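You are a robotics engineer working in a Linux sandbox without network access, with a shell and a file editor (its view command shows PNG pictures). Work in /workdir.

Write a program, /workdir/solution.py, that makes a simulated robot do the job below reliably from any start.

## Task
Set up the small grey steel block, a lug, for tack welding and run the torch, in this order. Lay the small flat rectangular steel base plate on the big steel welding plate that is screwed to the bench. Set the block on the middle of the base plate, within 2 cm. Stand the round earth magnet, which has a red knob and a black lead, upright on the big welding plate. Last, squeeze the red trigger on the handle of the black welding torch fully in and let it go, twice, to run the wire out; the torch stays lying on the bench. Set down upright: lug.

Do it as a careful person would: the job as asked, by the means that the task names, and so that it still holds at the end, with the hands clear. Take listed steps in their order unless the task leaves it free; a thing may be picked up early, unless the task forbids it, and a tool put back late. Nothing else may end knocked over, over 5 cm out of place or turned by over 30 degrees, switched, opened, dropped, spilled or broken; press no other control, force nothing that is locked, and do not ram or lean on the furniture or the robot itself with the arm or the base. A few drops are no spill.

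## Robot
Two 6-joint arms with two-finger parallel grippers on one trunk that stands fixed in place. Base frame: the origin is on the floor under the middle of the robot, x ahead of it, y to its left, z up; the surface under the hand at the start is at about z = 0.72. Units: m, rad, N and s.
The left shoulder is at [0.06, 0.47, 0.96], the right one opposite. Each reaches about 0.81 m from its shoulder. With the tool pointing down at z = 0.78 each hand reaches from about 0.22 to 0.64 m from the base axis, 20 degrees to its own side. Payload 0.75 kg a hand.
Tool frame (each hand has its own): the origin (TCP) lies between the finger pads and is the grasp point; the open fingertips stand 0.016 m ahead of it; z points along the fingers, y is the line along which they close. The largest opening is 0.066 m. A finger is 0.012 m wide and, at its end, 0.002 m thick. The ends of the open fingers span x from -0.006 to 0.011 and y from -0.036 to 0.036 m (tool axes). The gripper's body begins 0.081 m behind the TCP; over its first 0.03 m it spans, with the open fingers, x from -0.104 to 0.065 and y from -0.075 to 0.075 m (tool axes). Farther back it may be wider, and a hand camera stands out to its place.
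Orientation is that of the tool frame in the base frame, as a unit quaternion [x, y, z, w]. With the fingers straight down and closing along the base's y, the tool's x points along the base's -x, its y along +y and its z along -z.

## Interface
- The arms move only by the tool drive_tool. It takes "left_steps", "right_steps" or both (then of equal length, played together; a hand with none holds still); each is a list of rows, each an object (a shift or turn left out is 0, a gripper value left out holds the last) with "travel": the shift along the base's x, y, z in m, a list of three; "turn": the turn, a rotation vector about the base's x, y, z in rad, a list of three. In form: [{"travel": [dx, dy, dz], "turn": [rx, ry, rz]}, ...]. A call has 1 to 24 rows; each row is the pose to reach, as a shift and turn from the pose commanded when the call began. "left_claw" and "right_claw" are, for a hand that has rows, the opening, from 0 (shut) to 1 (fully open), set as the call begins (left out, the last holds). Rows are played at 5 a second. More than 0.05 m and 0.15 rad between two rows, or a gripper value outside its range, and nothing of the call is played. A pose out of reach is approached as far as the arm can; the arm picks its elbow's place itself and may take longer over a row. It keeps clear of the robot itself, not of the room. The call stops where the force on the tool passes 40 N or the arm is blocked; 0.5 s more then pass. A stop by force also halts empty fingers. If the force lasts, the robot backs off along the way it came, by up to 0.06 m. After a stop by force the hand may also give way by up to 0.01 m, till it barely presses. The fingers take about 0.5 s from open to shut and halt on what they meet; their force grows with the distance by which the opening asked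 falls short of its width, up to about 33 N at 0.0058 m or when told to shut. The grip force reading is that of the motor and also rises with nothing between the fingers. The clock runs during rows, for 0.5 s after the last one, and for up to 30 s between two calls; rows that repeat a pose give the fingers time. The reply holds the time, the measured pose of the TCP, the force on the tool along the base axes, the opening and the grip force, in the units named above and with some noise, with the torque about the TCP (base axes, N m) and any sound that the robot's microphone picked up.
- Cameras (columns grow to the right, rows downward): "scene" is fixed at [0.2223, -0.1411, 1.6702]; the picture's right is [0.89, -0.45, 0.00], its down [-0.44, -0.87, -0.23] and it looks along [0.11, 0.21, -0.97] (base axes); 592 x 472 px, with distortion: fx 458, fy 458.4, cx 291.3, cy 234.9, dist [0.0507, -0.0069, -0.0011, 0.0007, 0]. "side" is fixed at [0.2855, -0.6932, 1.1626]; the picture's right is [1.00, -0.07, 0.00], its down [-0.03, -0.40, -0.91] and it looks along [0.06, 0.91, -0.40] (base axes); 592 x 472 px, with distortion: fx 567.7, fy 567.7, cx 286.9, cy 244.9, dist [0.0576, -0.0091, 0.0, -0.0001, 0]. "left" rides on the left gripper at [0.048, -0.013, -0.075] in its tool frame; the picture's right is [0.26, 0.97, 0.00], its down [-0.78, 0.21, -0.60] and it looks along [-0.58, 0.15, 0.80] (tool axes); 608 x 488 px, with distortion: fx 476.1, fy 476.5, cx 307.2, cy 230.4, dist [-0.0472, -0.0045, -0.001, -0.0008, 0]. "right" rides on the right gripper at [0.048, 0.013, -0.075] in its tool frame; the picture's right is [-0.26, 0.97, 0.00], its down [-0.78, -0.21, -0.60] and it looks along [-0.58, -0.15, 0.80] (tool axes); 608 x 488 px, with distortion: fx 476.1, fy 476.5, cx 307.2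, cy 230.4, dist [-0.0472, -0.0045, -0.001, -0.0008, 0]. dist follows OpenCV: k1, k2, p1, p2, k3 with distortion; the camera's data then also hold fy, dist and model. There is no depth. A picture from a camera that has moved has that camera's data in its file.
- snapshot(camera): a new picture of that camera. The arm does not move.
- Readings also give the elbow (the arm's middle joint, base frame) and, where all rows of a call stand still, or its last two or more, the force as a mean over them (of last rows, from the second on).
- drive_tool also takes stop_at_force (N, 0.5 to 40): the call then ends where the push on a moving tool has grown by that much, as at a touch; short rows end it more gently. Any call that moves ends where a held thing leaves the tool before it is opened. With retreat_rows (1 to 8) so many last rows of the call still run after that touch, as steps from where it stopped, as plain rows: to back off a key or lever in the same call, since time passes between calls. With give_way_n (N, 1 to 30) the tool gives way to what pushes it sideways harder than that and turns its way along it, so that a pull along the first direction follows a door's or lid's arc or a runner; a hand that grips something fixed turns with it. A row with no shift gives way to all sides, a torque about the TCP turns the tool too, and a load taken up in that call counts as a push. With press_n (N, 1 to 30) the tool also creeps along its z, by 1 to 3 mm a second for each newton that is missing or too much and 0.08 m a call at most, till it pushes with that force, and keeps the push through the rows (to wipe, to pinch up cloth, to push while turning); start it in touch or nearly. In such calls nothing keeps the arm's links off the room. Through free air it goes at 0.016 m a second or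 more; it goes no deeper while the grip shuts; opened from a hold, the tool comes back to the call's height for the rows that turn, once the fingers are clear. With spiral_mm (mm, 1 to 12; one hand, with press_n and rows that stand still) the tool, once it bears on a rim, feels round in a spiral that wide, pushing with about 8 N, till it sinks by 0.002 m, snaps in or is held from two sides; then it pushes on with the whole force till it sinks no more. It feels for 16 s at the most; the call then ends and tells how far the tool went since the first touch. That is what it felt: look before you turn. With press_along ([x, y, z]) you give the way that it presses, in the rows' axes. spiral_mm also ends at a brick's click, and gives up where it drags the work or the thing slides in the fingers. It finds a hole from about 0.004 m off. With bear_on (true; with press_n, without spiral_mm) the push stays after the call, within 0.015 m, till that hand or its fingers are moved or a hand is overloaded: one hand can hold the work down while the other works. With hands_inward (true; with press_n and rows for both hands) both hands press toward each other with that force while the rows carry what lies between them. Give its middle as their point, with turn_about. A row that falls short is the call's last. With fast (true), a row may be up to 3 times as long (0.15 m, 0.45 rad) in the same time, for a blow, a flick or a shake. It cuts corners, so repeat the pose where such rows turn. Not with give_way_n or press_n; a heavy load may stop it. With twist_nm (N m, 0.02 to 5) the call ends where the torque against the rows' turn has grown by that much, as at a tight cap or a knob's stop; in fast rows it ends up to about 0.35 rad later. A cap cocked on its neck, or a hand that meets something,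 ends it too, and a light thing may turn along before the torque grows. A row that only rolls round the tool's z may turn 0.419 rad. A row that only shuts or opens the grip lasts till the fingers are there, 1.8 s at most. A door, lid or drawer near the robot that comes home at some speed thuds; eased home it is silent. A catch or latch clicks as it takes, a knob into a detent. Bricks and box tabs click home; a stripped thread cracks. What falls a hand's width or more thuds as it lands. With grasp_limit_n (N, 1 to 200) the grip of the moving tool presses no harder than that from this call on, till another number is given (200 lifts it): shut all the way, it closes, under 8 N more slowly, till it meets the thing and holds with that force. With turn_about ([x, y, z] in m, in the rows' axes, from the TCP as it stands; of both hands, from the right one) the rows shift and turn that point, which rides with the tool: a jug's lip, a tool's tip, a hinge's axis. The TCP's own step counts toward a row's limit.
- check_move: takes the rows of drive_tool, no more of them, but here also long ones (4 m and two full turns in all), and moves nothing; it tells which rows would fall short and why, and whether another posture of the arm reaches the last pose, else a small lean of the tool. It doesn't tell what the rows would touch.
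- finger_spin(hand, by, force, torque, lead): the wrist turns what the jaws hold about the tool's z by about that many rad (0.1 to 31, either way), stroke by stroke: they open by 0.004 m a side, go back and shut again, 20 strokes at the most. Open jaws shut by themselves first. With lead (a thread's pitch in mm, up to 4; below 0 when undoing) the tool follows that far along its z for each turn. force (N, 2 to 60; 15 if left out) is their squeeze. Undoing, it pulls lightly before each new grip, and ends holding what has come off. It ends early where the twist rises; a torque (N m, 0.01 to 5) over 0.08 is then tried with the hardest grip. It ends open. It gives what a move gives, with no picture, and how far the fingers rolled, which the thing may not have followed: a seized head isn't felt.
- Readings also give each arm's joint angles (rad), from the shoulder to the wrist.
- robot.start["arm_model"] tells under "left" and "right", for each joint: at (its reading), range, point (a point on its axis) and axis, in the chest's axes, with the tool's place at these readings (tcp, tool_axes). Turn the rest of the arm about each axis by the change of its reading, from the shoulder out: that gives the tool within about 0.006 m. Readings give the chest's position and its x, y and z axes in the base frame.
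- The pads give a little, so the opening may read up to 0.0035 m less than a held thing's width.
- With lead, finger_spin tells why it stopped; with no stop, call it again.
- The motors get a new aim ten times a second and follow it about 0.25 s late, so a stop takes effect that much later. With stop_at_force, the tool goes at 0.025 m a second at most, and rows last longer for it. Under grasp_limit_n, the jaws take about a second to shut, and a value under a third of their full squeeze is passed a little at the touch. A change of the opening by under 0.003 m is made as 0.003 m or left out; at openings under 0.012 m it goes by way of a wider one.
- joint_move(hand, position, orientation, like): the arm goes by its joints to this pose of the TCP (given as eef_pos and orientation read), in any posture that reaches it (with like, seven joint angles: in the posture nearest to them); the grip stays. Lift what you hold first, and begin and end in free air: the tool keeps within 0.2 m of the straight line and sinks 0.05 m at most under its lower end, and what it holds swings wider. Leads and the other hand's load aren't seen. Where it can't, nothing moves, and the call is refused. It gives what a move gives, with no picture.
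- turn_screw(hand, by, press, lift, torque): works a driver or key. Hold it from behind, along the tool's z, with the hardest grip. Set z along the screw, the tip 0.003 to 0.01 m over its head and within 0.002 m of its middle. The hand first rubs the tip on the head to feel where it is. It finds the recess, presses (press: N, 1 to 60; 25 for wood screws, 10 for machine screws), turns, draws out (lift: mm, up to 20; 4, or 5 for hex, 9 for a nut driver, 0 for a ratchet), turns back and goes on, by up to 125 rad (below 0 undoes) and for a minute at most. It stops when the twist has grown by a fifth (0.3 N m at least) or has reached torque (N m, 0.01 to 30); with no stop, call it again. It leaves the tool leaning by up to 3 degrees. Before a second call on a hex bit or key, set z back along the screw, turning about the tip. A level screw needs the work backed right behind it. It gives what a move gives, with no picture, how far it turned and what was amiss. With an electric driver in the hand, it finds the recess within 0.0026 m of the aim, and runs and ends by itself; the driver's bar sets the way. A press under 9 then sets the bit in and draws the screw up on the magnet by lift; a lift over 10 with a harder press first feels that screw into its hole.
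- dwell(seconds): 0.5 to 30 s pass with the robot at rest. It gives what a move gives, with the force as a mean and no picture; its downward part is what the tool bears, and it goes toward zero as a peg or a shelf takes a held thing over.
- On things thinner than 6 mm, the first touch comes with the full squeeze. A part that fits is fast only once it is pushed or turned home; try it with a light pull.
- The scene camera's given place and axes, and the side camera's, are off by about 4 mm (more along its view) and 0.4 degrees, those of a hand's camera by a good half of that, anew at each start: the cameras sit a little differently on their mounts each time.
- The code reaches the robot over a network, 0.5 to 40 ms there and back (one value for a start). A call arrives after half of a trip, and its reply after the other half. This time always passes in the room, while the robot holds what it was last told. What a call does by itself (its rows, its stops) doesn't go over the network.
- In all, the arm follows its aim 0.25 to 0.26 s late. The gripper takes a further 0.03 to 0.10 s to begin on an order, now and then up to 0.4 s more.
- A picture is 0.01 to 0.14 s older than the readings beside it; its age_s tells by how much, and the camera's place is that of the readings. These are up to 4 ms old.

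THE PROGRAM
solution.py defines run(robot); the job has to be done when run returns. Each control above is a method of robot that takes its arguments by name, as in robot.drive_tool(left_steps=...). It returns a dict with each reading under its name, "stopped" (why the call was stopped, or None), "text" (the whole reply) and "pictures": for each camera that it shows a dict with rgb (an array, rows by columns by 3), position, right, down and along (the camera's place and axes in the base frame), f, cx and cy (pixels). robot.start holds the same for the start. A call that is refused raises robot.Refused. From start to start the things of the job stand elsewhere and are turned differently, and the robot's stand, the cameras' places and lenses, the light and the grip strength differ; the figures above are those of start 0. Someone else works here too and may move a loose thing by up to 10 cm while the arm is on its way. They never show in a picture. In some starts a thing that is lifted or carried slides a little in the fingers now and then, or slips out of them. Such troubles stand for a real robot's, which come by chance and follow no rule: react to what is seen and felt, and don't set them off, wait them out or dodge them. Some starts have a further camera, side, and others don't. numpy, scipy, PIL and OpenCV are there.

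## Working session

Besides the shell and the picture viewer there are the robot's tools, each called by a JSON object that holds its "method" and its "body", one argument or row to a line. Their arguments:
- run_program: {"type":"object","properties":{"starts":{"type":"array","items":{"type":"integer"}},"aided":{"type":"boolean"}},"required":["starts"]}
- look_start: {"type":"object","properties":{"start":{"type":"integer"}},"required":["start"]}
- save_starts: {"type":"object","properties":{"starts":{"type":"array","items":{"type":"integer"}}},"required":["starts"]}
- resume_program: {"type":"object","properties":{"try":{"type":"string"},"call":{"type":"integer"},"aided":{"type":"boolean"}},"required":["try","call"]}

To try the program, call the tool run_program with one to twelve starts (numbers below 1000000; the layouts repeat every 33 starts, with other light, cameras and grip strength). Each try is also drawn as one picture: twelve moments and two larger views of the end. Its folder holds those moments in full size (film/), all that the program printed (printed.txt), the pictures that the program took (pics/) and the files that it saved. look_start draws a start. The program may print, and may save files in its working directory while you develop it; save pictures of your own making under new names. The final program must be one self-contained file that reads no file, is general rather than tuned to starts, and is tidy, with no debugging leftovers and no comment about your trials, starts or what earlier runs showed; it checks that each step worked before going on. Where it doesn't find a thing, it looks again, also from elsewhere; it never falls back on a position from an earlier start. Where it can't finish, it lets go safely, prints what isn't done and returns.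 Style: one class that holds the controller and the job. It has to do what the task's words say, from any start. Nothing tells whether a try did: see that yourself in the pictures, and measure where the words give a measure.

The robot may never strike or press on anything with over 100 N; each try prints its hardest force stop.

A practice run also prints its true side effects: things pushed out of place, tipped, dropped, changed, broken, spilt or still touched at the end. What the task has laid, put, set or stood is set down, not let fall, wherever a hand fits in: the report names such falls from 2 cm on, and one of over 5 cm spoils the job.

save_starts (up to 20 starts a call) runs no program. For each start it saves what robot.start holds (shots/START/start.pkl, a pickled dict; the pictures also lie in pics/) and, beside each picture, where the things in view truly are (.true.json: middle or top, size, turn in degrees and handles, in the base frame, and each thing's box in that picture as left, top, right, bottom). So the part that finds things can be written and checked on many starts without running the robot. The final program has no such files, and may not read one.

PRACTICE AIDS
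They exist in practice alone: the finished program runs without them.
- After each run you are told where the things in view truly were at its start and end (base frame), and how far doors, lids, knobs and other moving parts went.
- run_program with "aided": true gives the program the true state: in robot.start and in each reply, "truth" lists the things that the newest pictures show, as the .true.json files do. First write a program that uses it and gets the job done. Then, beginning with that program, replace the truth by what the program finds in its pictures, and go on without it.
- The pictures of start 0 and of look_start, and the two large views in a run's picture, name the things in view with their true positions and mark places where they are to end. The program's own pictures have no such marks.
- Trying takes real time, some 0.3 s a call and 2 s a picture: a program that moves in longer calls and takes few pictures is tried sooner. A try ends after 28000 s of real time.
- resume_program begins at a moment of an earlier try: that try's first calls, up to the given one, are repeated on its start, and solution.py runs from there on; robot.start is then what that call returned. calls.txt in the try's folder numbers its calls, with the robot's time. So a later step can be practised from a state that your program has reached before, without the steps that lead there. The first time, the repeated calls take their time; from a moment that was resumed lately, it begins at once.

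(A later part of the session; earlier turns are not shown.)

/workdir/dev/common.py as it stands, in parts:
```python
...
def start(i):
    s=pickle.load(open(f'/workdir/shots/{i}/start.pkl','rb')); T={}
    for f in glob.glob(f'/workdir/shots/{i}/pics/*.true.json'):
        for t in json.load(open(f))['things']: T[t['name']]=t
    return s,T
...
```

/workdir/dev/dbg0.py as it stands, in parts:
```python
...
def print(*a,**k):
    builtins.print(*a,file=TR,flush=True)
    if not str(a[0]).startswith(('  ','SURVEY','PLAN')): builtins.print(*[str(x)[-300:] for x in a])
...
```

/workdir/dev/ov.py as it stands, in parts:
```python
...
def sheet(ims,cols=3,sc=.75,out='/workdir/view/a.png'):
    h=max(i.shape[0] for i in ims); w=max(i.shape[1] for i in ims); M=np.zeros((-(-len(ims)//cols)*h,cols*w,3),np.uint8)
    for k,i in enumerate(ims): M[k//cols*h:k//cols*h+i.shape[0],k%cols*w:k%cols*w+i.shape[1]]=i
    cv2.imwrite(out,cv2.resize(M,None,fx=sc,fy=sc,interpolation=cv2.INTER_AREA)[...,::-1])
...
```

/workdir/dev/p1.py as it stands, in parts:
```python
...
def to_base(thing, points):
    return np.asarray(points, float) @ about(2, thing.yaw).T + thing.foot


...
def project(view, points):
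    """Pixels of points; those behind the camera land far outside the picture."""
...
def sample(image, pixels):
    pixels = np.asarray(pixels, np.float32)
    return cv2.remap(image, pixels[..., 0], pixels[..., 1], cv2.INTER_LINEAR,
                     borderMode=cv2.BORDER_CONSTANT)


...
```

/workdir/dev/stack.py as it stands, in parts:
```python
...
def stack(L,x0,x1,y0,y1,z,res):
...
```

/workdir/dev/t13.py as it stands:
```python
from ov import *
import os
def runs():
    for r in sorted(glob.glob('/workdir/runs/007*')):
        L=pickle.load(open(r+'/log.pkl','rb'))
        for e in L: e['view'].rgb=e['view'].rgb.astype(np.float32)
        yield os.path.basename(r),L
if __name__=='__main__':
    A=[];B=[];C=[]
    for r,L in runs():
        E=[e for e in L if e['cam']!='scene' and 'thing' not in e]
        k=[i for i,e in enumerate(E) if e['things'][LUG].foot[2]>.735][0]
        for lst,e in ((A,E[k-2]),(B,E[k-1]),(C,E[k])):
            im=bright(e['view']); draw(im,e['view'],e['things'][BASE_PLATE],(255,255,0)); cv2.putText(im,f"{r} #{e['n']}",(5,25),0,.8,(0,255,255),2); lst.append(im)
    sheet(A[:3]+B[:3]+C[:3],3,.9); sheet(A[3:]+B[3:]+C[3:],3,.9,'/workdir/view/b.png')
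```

View /workdir/view/a.png

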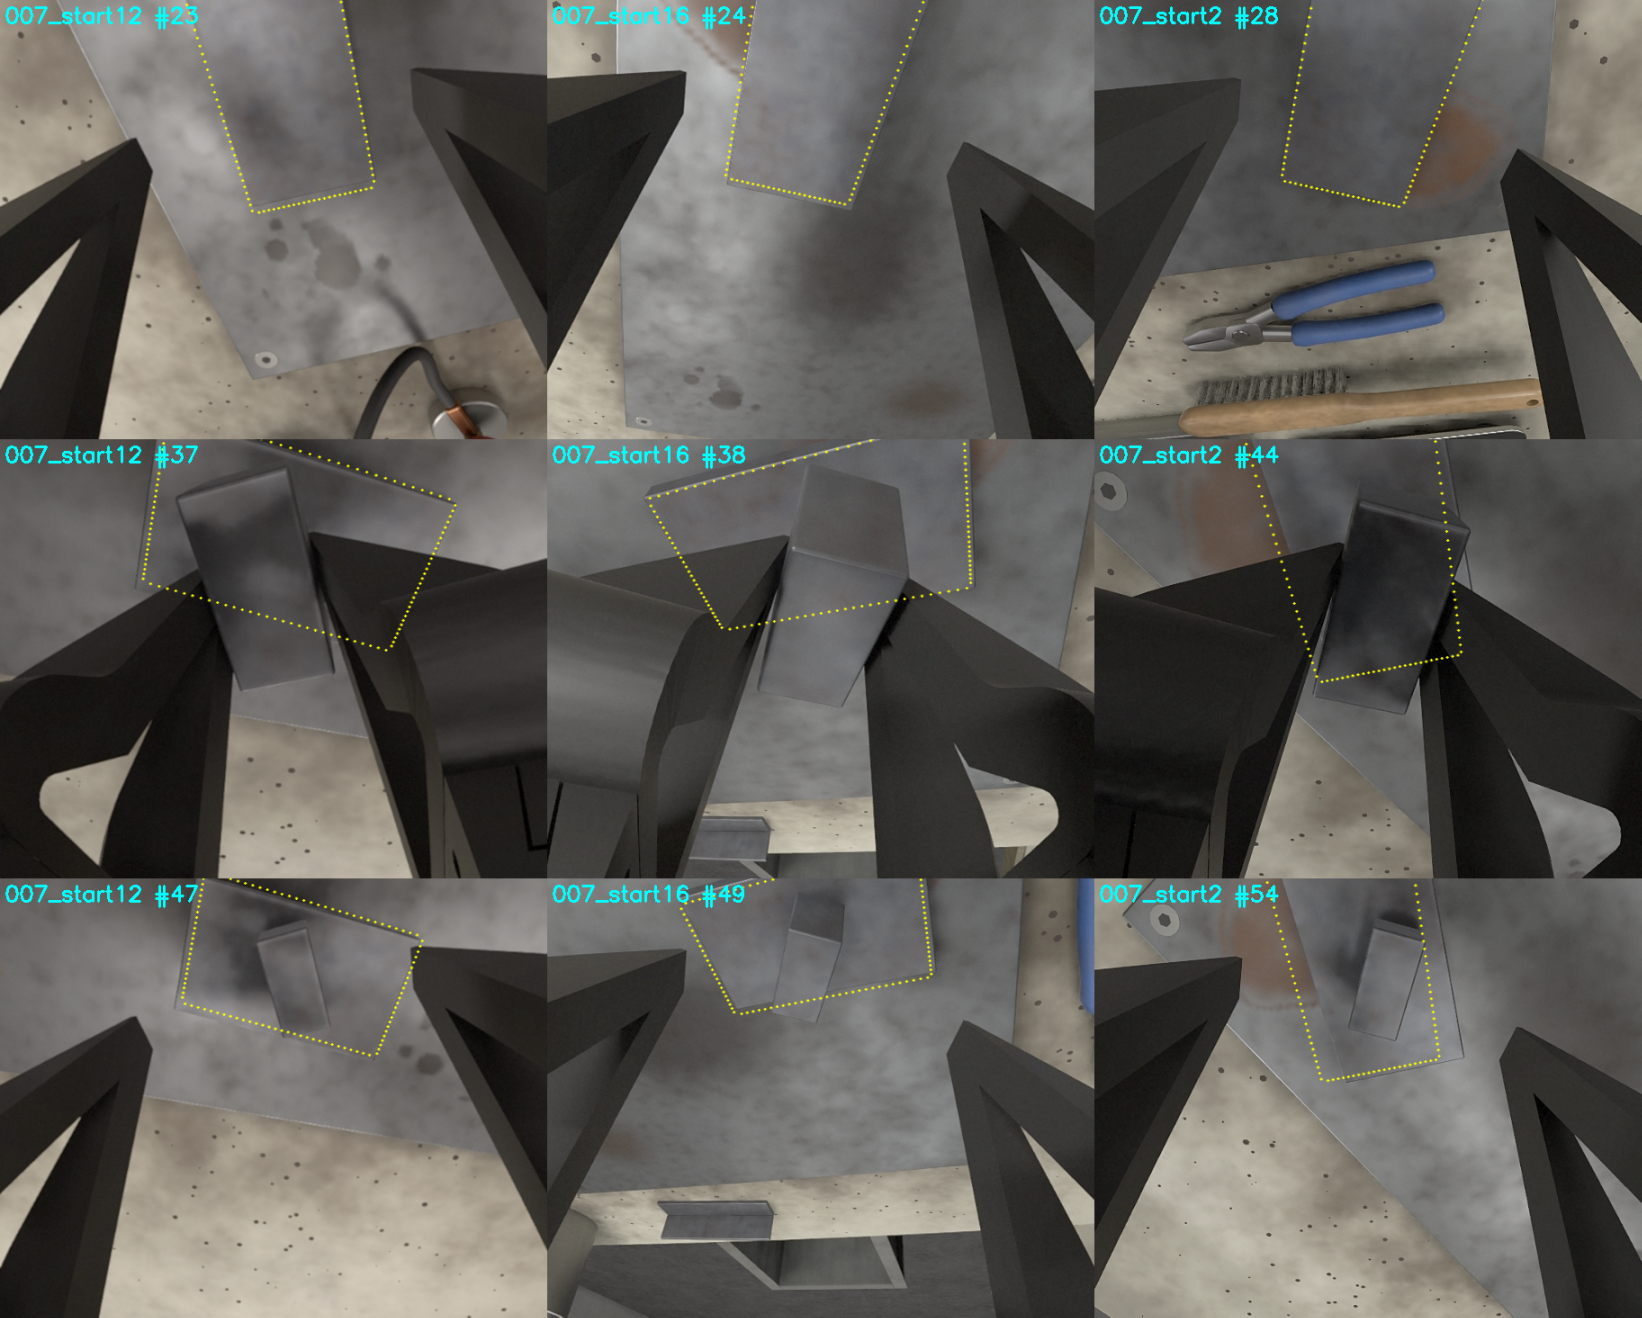

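View /workdir/view/b.png

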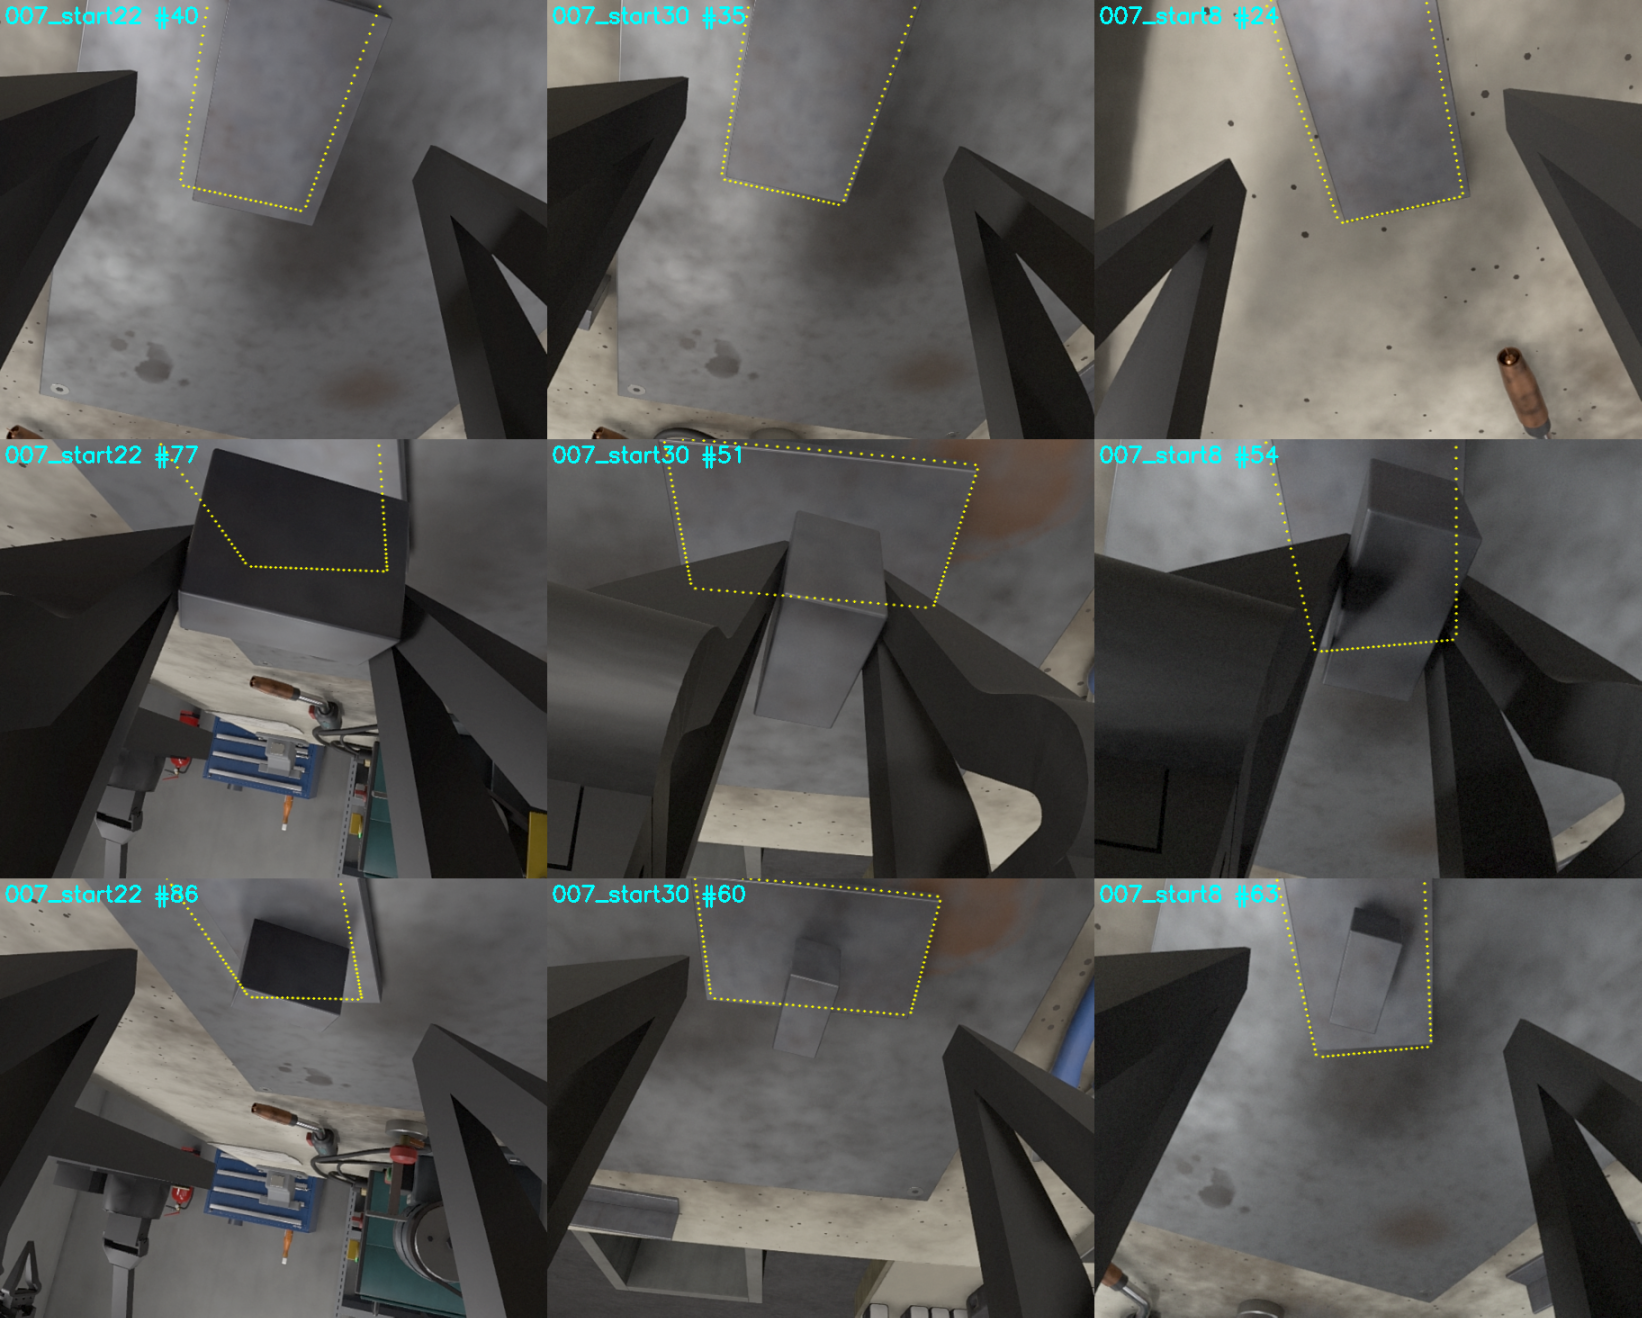

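```bash
cd /workdir; for s in 12 22 30; do echo == $s; grep -v "^  #.* to \|sight\|torch trig" runs/007_start$s/trace.txt | cut -c1-130 | awk '/^SURVEY/{ if (seen[$3]==$0) next; seen[$3]=$0 } {print}'; done; for r in 005_start1 006_start7 006_start28 006_start30 006_start2; do echo $r; cat runs/$r/printed.txt | cut -c1-150 | grep -v "^  \|SURVEY\|PLAN" | head; done
```

```text
== 12
SURVEY steel base plate (417.0,-311.0,720) 9.0 tilt 0
SURVEY steel lug (417.0,-100.0,720) 157.0 tilt 0
SURVEY earth magnet (483.0,-552.0,720) 61.0 tilt 0
PLAN steel base plate right cost 1.5 turn 0 lean -10 goal (622.2,-353.9,732) 220.0
  #10 fingers 0.0 w 59.6 grip 32.7 at (424.0,-309.3,738.0) 8.3 -10.0 None
  #20 fingers 1.0 w 66.0 grip 0.0 at (621.8,-355.8,751.4) -140.0 -11.2 None
SURVEY steel base plate (626.0,-351.0,732) -140.0 tilt 0
PLAN steel lug right cost 0.5 turn 0 lean -10 goal (626.0,-351.0,740) 160.0
  #33 fingers 0.0 w 19.4 grip 33.1 at (410.2,-93.4,745.9) 157.1 -10.3 None
  #44 fingers 1.0 w 66.0 grip 0.0 at (621.1,-350.0,769.3) 159.6 -10.2 None
SURVEY steel lug (627.0,-353.0,740) 161.0 tilt 0
PLAN earth magnet right cost 0.3 turn 60 lean -10 goal (629.3,-474.1,732) 90.0
  #58 fingers 0.0 w 31.2 grip 33.0 at (478.8,-555.2,760.7) 121.0 -10.4 None
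Trying again: the right hand stopped in row 6 (right hand): the held thing left the tool; the commanded pose is now the measured o
  #61 fingers 1.0 w 66.0 grip 0.1 at (567.1,-512.4,795.0) 138.1 -9.7 None
SURVEY earth magnet (529.0,-545.0,720) 77.0 tilt 0
PLAN earth magnet right cost 0.2 turn 70 lean -10 goal (629.3,-474.1,732) 80.0
  #73 fingers 0.0 w 31.2 grip 33.6 at (523.9,-549.4,760.2) 146.8 -9.6 None
  #81 fingers 1.0 w 66.0 grip 0.1 at (624.3,-470.6,773.7) 149.7 -10.2 None
SURVEY earth magnet (629.0,-468.0,732) 84.0 tilt 0
  #95 fingers 0.0 w 37.0 grip 32.7 at (315.2,-624.2,745.6) -135.7 -20.1 None
  #96 fingers 1.0 w 66.0 grip 0.0 at (315.5,-624.3,745.8) -135.7 -20.1 None
  #97 fingers 0.0 w 37.0 grip 32.8 at (314.9,-624.2,745.6) -135.6 -19.9 None
  #98 fingers 1.0 w 66.0 grip 0.0 at (315.0,-624.2,745.6) -135.6 -20.0 None
The job is done.
real 249
== 22
SURVEY steel base plate (242.0,53.0,720) -77.0 tilt 0
SURVEY steel lug (270.0,166.0,720) 88.0 tilt 0
SURVEY earth magnet (578.0,-137.0,720) -49.0 tilt 1
DRAG
  #9 fingers 0.35 w 23.2 grip 0.0 at (250.2,57.4,769.5) 30.1 -9.9 None
  #15 fingers 1.0 w 66.0 grip 0.0 at (280.1,35.6,770.4) 30.3 -10.9 None
SURVEY steel base plate (274.0,32.0,720) -77.0 tilt 0
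PLAN steel base plate left cost 0.2 turn 0 lean 0 goal (490.0,260.0,732) 280.0
  #27 fingers 0.0 w 59.8 grip 33.3 at (273.7,29.7,737.5) -73.6 0.2 None
  #37 fingers 1.0 w 66.0 grip 0.1 at (496.6,252.9,749.2) -79.7 0.5 None
SURVEY steel base plate (496.0,254.0,732) -83.0 tilt 0
PLAN steel lug left cost 0.6 turn 270 lean 0 goal (496.0,254.0,740) -270.0
Trying again: the thing is not where it was.
  #48 fingers 1.0 w 66.0 grip 0.1 at (274.5,166.6,785.6) 1.6 0.0 None
SURVEY steel lug (198.0,103.0,720) 90.0 tilt 0
PLAN steel lug left cost 2.7 turn 90 lean 40 goal (496.0,254.0,740) 160.0
  #59 fingers 0.0 w 39.4 grip 33.2 at (197.4,99.4,745.3) -178.1 40.1 None
Trying again: the left hand stopped in row 5 (left hand): the held thing left the tool; the commanded pose is now the measured one
  #61 fingers 1.0 w 66.0 grip 0.1 at (198.5,98.5,772.8) -178.2 40.1 None
SURVEY steel lug (196.0,102.0,720) 89.0 tilt 0
PLAN steel lug left cost 2.8 turn 90 lean 40 goal (496.0,254.0,740) 160.0
  #73 fingers 0.0 w 39.4 grip 33.2 at (196.5,98.5,746.5) -178.3 40.1 None
  #83 fingers 1.0 w 66.0 grip 0.0 at (501.1,253.0,768.6) -110.4 39.9 None
SURVEY steel lug (496.0,252.0,740) 154.0 tilt 0
PLAN earth magnet right cost 3.4 turn 30 lean 50 goal (460.0,60.0,732) -10.0
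  #97 fingers 0.0 w 31.0 grip 32.6 at (573.6,-141.7,763.6) -19.1 50.3 None
  #106 fingers 1.0 w 66.0 grip 0.0 at (459.6,62.2,778.1) 20.8 50.6 None
SURVEY earth magnet (463.0,67.0,732) -9.0 tilt 0
  #120 fingers 0.0 w 37.0 grip 33.0 at (461.8,-264.5,744.4) -91.7 -19.9 None
  #121 fingers 1.0 w 65.8 grip 0.1 at (461.9,-264.5,744.5) -91.7 -19.8 None
  #122 fingers 0.0 w 36.8 grip 33.0 at (462.1,-264.2,744.6) -91.6 -19.8 None
  #123 fingers 1.0 w 65.8 grip 0.1 at (462.2,-264.2,744.6) -91.5 -19.9 None
The job is done.
real 297
== 30
SURVEY steel base plate (219.0,70.0,720) 96.0 tilt 0
SURVEY steel lug (432.0,99.0,720) -8.0 tilt 0
SURVEY earth magnet (596.0,-78.0,720) 170.0 tilt 0
DRAG
  #8 fingers 0.35 w 22.9 grip 0.0 at (233.5,74.9,766.1) 20.0 -19.9 None
  #14 fingers 1.0 w 66.0 grip 0.0 at (279.3,58.7,771.8) 20.9 -21.5 None
SURVEY steel base plate (274.0,60.0,720) 95.0 tilt 0
PLAN steel base plate left cost 0.5 turn 180 lean 0 goal (540.0,260.0,732) 90.0
  #24 fingers 0.0 w 59.6 grip 33.0 at (273.2,49.6,738.0) -86.3 0.6 None
  #32 fingers 1.0 w 66.0 grip 0.1 at (542.3,254.6,749.0) -90.2 0.2 None
SURVEY steel base plate (542.0,263.0,732) 91.0 tilt 0
PLAN steel lug left cost 0.1 turn 0 lean 10 goal (542.0,263.0,740) 350.0
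  #47 fingers 0.0 w 19.4 grip 33.3 at (423.9,97.7,745.1) -8.9 10.0 None
  #57 fingers 1.0 w 65.8 grip 0.1 at (548.3,262.6,766.2) -10.0 10.8 None
SURVEY steel lug (555.0,263.0,740) -9.0 tilt 0
PLAN earth magnet right cost 3.6 turn 200 lean 40 goal (510.0,60.0,732) -160.0
  #71 fingers 0.0 w 31.0 grip 33.0 at (603.9,-76.9,762.5) 10.0 40.1 None
  #81 fingers 1.0 w 65.9 grip 0.0 at (510.6,62.5,773.6) 40.1 41.0 None
SURVEY earth magnet (504.0,57.0,732) -157.0 tilt 0
  #95 fingers 0.0 w 37.0 grip 33.0 at (506.8,-264.7,745.1) -86.7 -20.1 None
  #96 fingers 1.0 w 65.9 grip 0.1 at (507.5,-264.5,744.7) -86.7 -20.1 None
  #97 fingers 0.0 w 37.0 grip 33.3 at (507.5,-264.4,744.7) -86.7 -20.1 None
  #98 fingers 1.0 w 65.9 grip 0.1 at (507.3,-264.4,744.5) -86.7 -20.1 None
The job is done.
real 255
005_start1
Trying again: the thing is not where it was.
The job is done.
real 209
006_start7
The job is done.
------------------------------------------------------------------------------------------------------------------------------------------------------
real 191
006_start28
The job is done.
------------------------------------------------------------------------------------------------------------------------------------------------------
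real 189
006_start30
DRAG left (228.8,73.6,742.6) 20.0 -30.0 0.5483113556160754
Traceback (most recent call last):
Refused: row 1 steps farther than a row can; nothing moved
Traceback (most recent call last):
Refused: row 1 steps farther than a row can; nothing moved

------------------------------------------------------------------------------------------------------------------------------------------------------
real 35
006_start2
Trying again: the thing is not where it was.
Trying again: the fingers shut to 0.0 m.
Trying again: the thing is not where it was.
Traceback (most recent call last):
<run_path>.Setback: the thing is not where it was

During handling of the above exception, another exception occurred:

Traceback (most recent call last):
<run_path>.Setback: the right arm stopped: stopped in row 3 (right hand): the force on the tool passed its limit at 43 N (the readings are from after 
```

```bash
cd /workdir/dev; cat > t14.py <<'E'
from t13 import *
def g8(x,lo,hi): return np.repeat(np.clip((x-lo)/(hi-lo)*255,0,255).astype(np.uint8)[...,None],3,2)
ims=[]
for r,L in runs():
    E=[e for e in L if e['cam']!='scene' and 'thing' not in e]
    k=[i for i,e in enumerate(E) if e['things'][LUG].foot[2]>.735][0]
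    for e in (E[k-2],E[k]):
        v=e['view']; R,G,B=np.log(cv2.GaussianBlur(v.rgb,(0,0),2.5)+6).transpose(2,0,1); p=B+.5*R-1.5*G
        m=np.median(p[40:300,150:450]); l=np.log(cv2.GaussianBlur(v.rgb.mean(2),(0,0),1.0)+6); l=l-cv2.GaussianBlur(l,(0,0),3)
        ims+=[g8(p,m-.08,m+.08)[:330,60:550],g8(l,-.03,.03)[:330,60:550]]
sheet(ims,4,.8)
E
python3 t14.py
```

```text
(no output)
```

View /workdir/view/a.png

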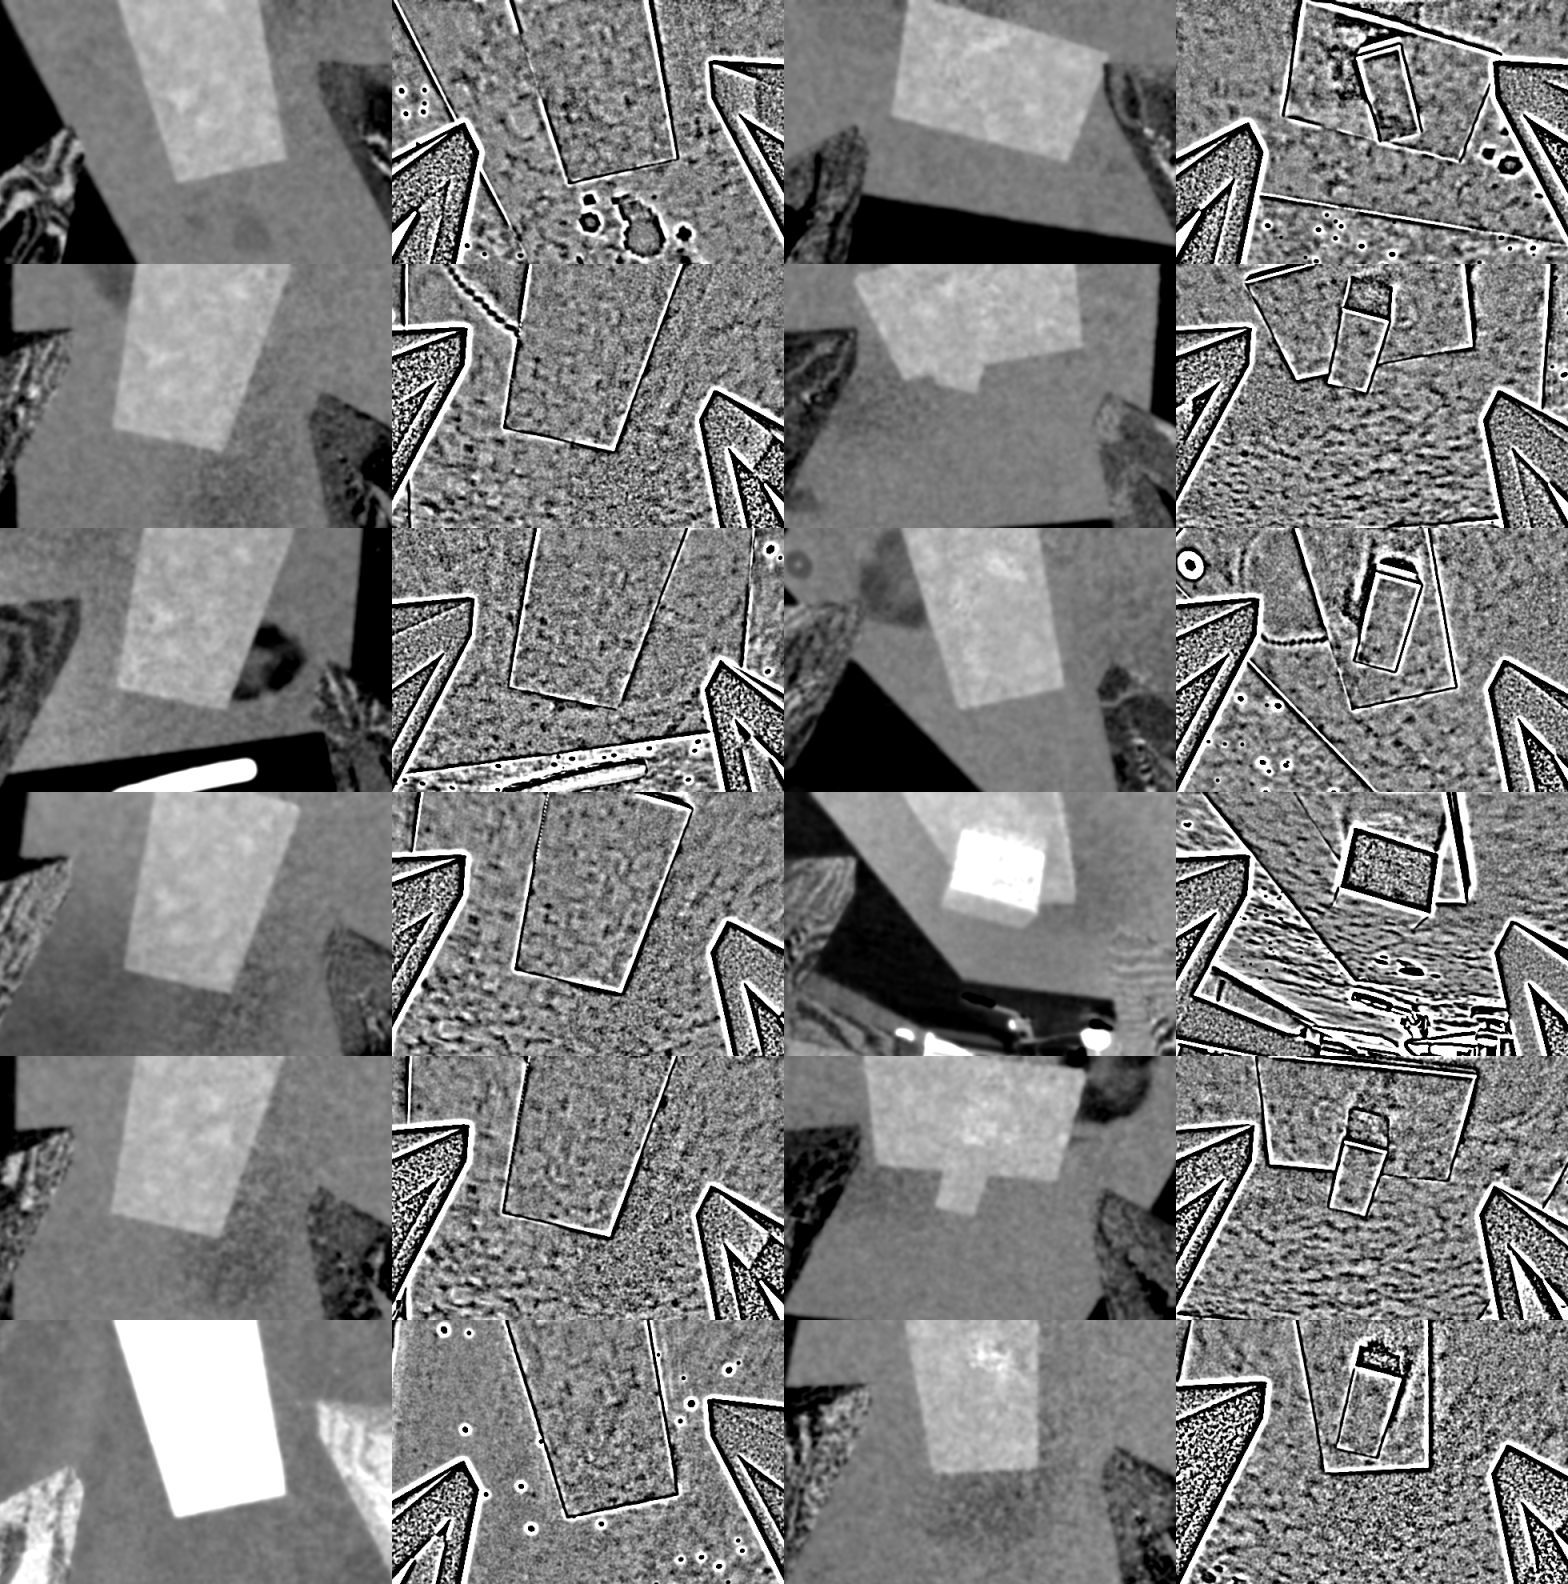

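```bash
cd /workdir/dev; cat > t15.py <<'E'
from t13 import *
def g8(x,lo,hi): return np.repeat(np.clip((x-lo)/(hi-lo)*255,0,255).astype(np.uint8)[...,None],3,2)
def flat(v,W,im,z=.02,st=.0015):
    g=np.stack([*np.meshgrid(np.arange(-.24,.3,st)[:360],np.arange(.17,-.4,-st)[:380]),np.full((380,360),z)],-1)
    return sample(im,project(v,to_base(W,g)))
ims=[]
for r,L in runs():
    E=[e for e in L if e['cam']=='scene']; W=E[-1]['plate']
    for e in (E[0],E[-1]):
        v=e['view']; R,G,B=np.log(cv2.GaussianBlur(v.rgb,(0,0),1.2)+6).transpose(2,0,1); p=flat(v,W,B+.5*R-1.5*G)
        m=np.median(p[30:200,40:280]); ims+=[g8(p,m-.12,m+.08)]
sheet(ims,4,1)
E
python3 t15.py
```

```text
(no output)
```

View /workdir/view/a.png

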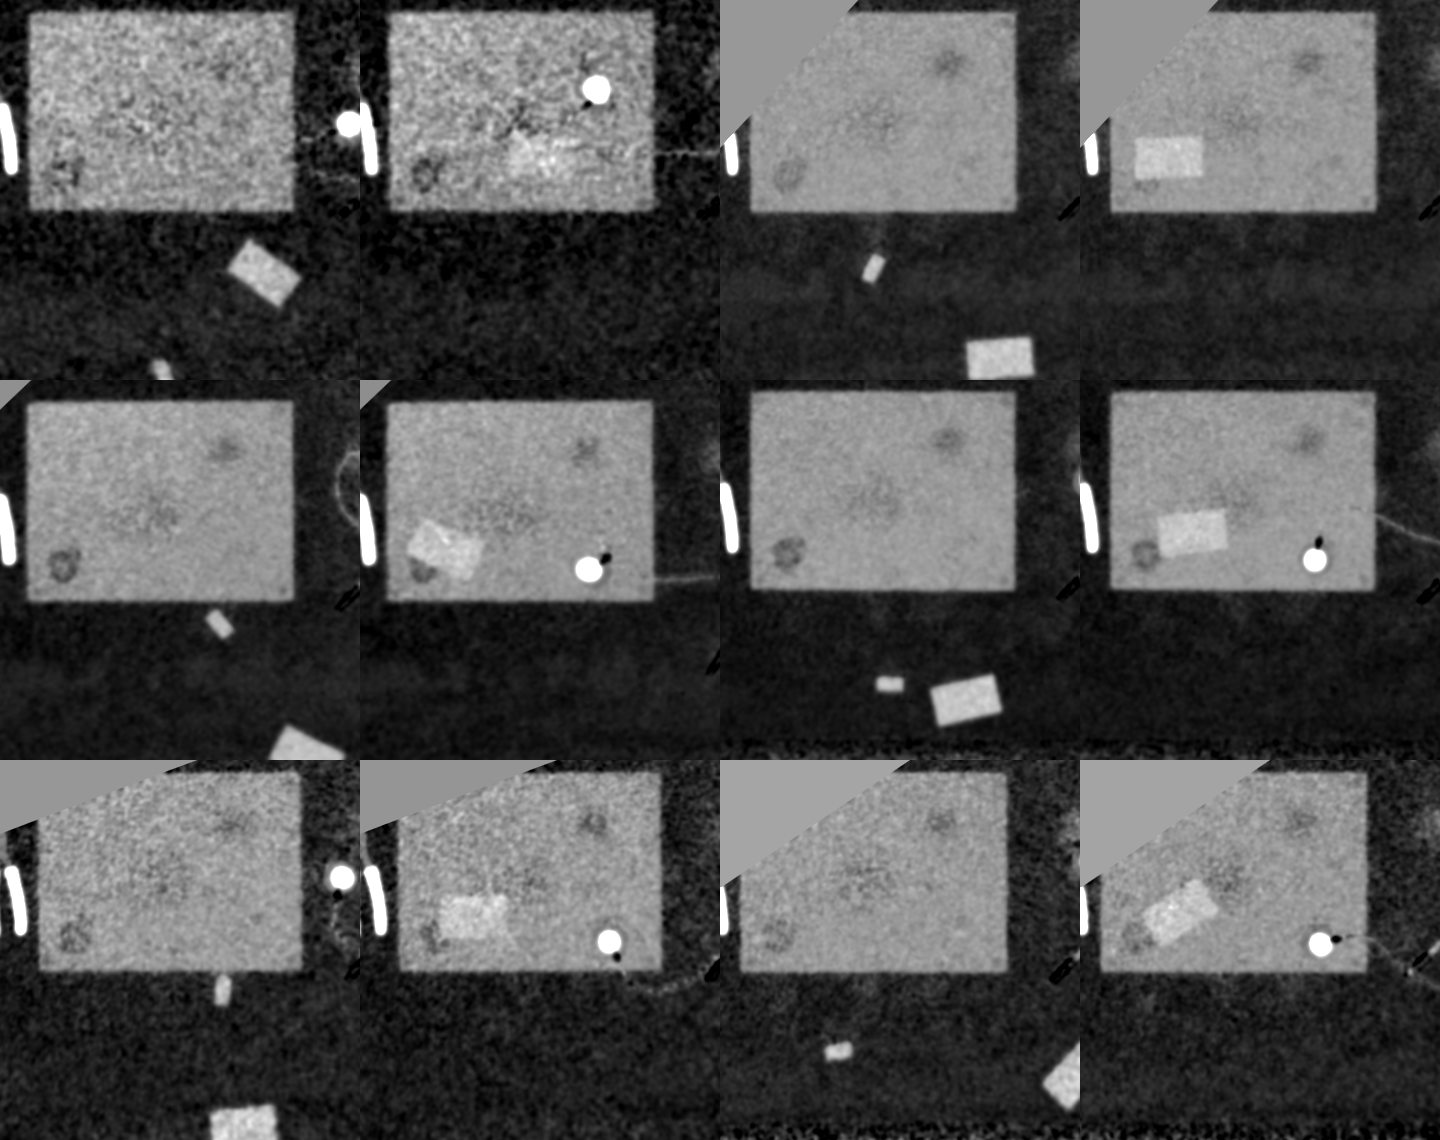

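```bash
cd /workdir; cat > solution.py <<'E'
import numpy as np
def run(robot):
    def show(r):
        t=r.get('truth'); t=t['things'] if isinstance(t,dict) else t
        print([x.get('now') for x in t or [] if x['name']=='torch trigger'])
    print(robot.start['text'][-700:])
    show(robot.snapshot(camera='right')); robot.snapshot(camera='side')
    for claw in (1,0,1):
        r=robot.drive_tool(right_steps=[{}]*4,right_claw=claw); print(claw,r['right_width'],[k for k in r if 'sound' in k], r['text'][-150:] if 'sound' in r['text'] else '')
        show(robot.snapshot(camera='right'))
E
```

```text
(no output)
```

{"method": "resume_program", "body": {
  "try": "007_start8",
  "call": 127,
  "aided": true
}}

```text
start 8: the program ran to its end; ended at 247 s after 8 calls; force stops 0; side effects: earth lead is still touched; picture: runs/009_start8/film.png
truly, at the start (base frame, m): steel base plate middle [0.255, -0.128, 0.724], turned 137.0 degrees; welding plate top [0.55, 0.19, 0.732], turned -90.0 degrees; steel lug middle [0.294, 0.232, 0.735], turned 99.0 degrees; steel base plate top top [0.255, -0.128, 0.728], turned 137.0 degrees; earth magnet middle [0.575, -0.146, 0.743], turned -119.0 degrees; torch trigger middle [0.444, -0.257, 0.735], slid to -0.0 (shut 0.0, open 0.005); welding torch middle [0.435, -0.236, 0.735], turned -90.0 degrees; drive wheel middle [0.65, -0.215, 0.85], turned to 0.0 degrees (shut 0.0, open 360.0); bench grinder start button middle [0.572, -0.299, 0.765], slid to -0.0 (shut 0.0, open 0.005); bench grinder stop button middle [0.572, -0.343, 0.765], slid to -0.0 (shut 0.0, open 0.005); earth lead middle [0.51, -0.408, 0.743]
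truly, at the end (base frame, m): steel base plate middle [0.499, 0.261, 0.736], turned 122.0 degrees; welding plate top [0.55, 0.19, 0.732], turned -90.0 degrees; steel lug middle [0.5, 0.259, 0.755], turned 102.0 degrees; steel base plate top top [0.499, 0.261, 0.74], turned 122.0 degrees; earth magnet middle [0.457, 0.05, 0.755], turned -79.0 degrees; torch trigger middle [0.455, -0.247, 0.735], slid to -0.0 (shut 0.0, open 0.005); welding torch middle [0.446, -0.227, 0.735], turned -90.0 degrees; earth lead middle [0.488, -0.328, 0.738]; bench grinder start button middle [0.572, -0.299, 0.765], slid to -0.0 (shut 0.0, open 0.005); bench grinder stop button middle [0.572, -0.343, 0.765], slid to -0.0 (shut 0.0, open 0.005); drive wheel middle [0.65, -0.215, 0.85], turned to 0.0 degrees (shut 0.0, open 360.0); quench pot middle [0.785, -0.125, 0.773], turned -90.0 degrees; bench belt grinder cord middle [0.782, -0.423, 0.737]
truly, parts that move: torch trigger slides from 0 (shut) to 5 (open) mm: -0 at the start, -0 to 5 on the way, -0 at the end; drive wheel turns from 0 (shut) to 360 (open) degrees: 0 at the start, 0 to 0 on the way, 0 at the end; bench grinder start button slides from 0 (shut) to 5 (open) mm: -0 at the start, -0 to -0 on the way, -0 at the end; bench grinder stop button slides from 0 (shut) to 5 (open) mm: -0 at the start, -0 to -0 on the way, -0 at the end
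rque: [0.02, -0.01, 0.01]
left_width: 0.0658
left_grip_force: 0.1
left_joint angles: [1.803, -0.274, 0.0, 2.131, -0.03, 1.286, 0.007]
left_elbow: [0.0659, 0.493, 1.265]
right_eef_pos: [0.4565, -0.262, 0.7445]
right_orientation: [0.657, 0.734, 0.139, -0.103]
right_contact_force: [-6.4, -4.9, 6.8]
right_mean force: [-6.17, -4.36, 7.66]
right_ft_torque: [-0.29, -0.02, 0.52]
right_width: 0.0418
right_grip_force: 32.0
right_joint angles: [0.346, 0.637, 0.0, 1.826, 0.574, 0.604, 1.34]
right_elbow: [0.2732, -0.3932, 1.1659]
right joints allow a turn about the tool's z of: [1.745, -4.363]
chest position: [0.0001, 0.0, 0.96]
chest axes: [[1.0, 0.0, 0.0], [0.0, 1.0, 0.0], [0.0, 0.0, 1.0]]
heard: click
[0.005]
1 0.066 [] 
[-0.0]
0 0.0418 [] 
[0.005]
1 0.0658 [] 
[-0.0]
```

```bash
cd /workdir; cat > solution.py <<'E'
import numpy as np
def run(robot):
    def trig():
        t=robot.snapshot(camera='right').get('truth'); t=t['things'] if isinstance(t,dict) else t
        return [x.get('now') for x in t or [] if x['name']=='torch trigger']
    print([k for k in robot.start if not k.startswith(('left','right'))])
    for claw in (0,1,.66,.61,.56,.5,0,.62,1,0,1):
        r=robot.drive_tool(right_steps=[{}]*4,right_claw=claw); print(claw,r['right_width'],r['right_grip_force'],repr(r.get('heard')),'heard' in r['text'],trig())
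E
```

```text
(no output)
```

{"method": "resume_program", "body": {
  "try": "007_start8",
  "call": 140,
  "aided": true
}}

```text
start 8: the program ran to its end; ended at 280 s after 22 calls; force stops 0; side effects: earth lead is still touched; picture: runs/010_start8/film.png
truly, at the start (base frame, m): steel base plate middle [0.255, -0.128, 0.724], turned 137.0 degrees; welding plate top [0.55, 0.19, 0.732], turned -90.0 degrees; steel lug middle [0.294, 0.232, 0.735], turned 99.0 degrees; steel base plate top top [0.255, -0.128, 0.728], turned 137.0 degrees; earth magnet middle [0.575, -0.146, 0.743], turned -119.0 degrees; torch trigger middle [0.444, -0.257, 0.735], slid to -0.0 (shut 0.0, open 0.005); welding torch middle [0.435, -0.236, 0.735], turned -90.0 degrees; drive wheel middle [0.65, -0.215, 0.85], turned to 0.0 degrees (shut 0.0, open 360.0); bench grinder start button middle [0.572, -0.299, 0.765], slid to -0.0 (shut 0.0, open 0.005); bench grinder stop button middle [0.572, -0.343, 0.765], slid to -0.0 (shut 0.0, open 0.005); earth lead middle [0.51, -0.408, 0.743]
truly, at the end (base frame, m): steel base plate middle [0.499, 0.261, 0.736], turned 122.0 degrees; welding plate top [0.55, 0.19, 0.732], turned -90.0 degrees; steel lug middle [0.5, 0.259, 0.755], turned 102.0 degrees; steel base plate top top [0.499, 0.261, 0.74], turned 122.0 degrees; earth magnet middle [0.457, 0.05, 0.755], turned -79.0 degrees; torch trigger middle [0.45, -0.249, 0.735], slid to -0.0 (shut 0.0, open 0.005); welding torch middle [0.442, -0.229, 0.735], turned -91.0 degrees; earth lead middle [0.482, -0.328, 0.743]; bench grinder start button middle [0.572, -0.299, 0.765], slid to -0.0 (shut 0.0, open 0.005); bench grinder stop button middle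 [0.572, -0.343, 0.765], slid to -0.0 (shut 0.0, open 0.005); drive wheel middle [0.65, -0.215, 0.85], turned to 0.0 degrees (shut 0.0, open 360.0); quench pot middle [0.785, -0.125, 0.773], turned -90.0 degrees; bench belt grinder cord middle [0.782, -0.423, 0.737]
truly, parts that move: torch trigger slides from 0 (shut) to 5 (open) mm: -0 at the start, -0 to 5.1 on the way, -0 at the end; drive wheel turns from 0 (shut) to 360 (open) degrees: 0 at the start, 0 to 0 on the way, 0 at the end; bench grinder start button slides from 0 (shut) to 5 (open) mm: -0 at the start, -0 to -0 on the way, -0 at the end; bench grinder stop button slides from 0 (shut) to 5 (open) mm: -0 at the start, -0 to -0 on the way, -0 at the end
['stopped', 'text', 'clock', 'chest position', 'chest axes', 'truth', 'pictures', 'arm_model']
0 0.0372 32.2 'click' True [0.0051]
1 0.066 0.1 None False [-0.0]
0.66 0.044 0.0 None False [0.0001]
0.61 0.0405 1.7 None False [0.0026]
0.56 0.0378 3.8 'click' True [0.005]
0.5 0.0372 23.5 None False [0.005]
0 0.0372 32.0 None False [0.0051]
0.62 0.0392 2.8 'click' True [0.0038]
1 0.066 0.0 None False [-0.0]
0 0.0372 31.4 'click' True [0.0051]
1 0.066 0.1 None False [-0.0]
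```

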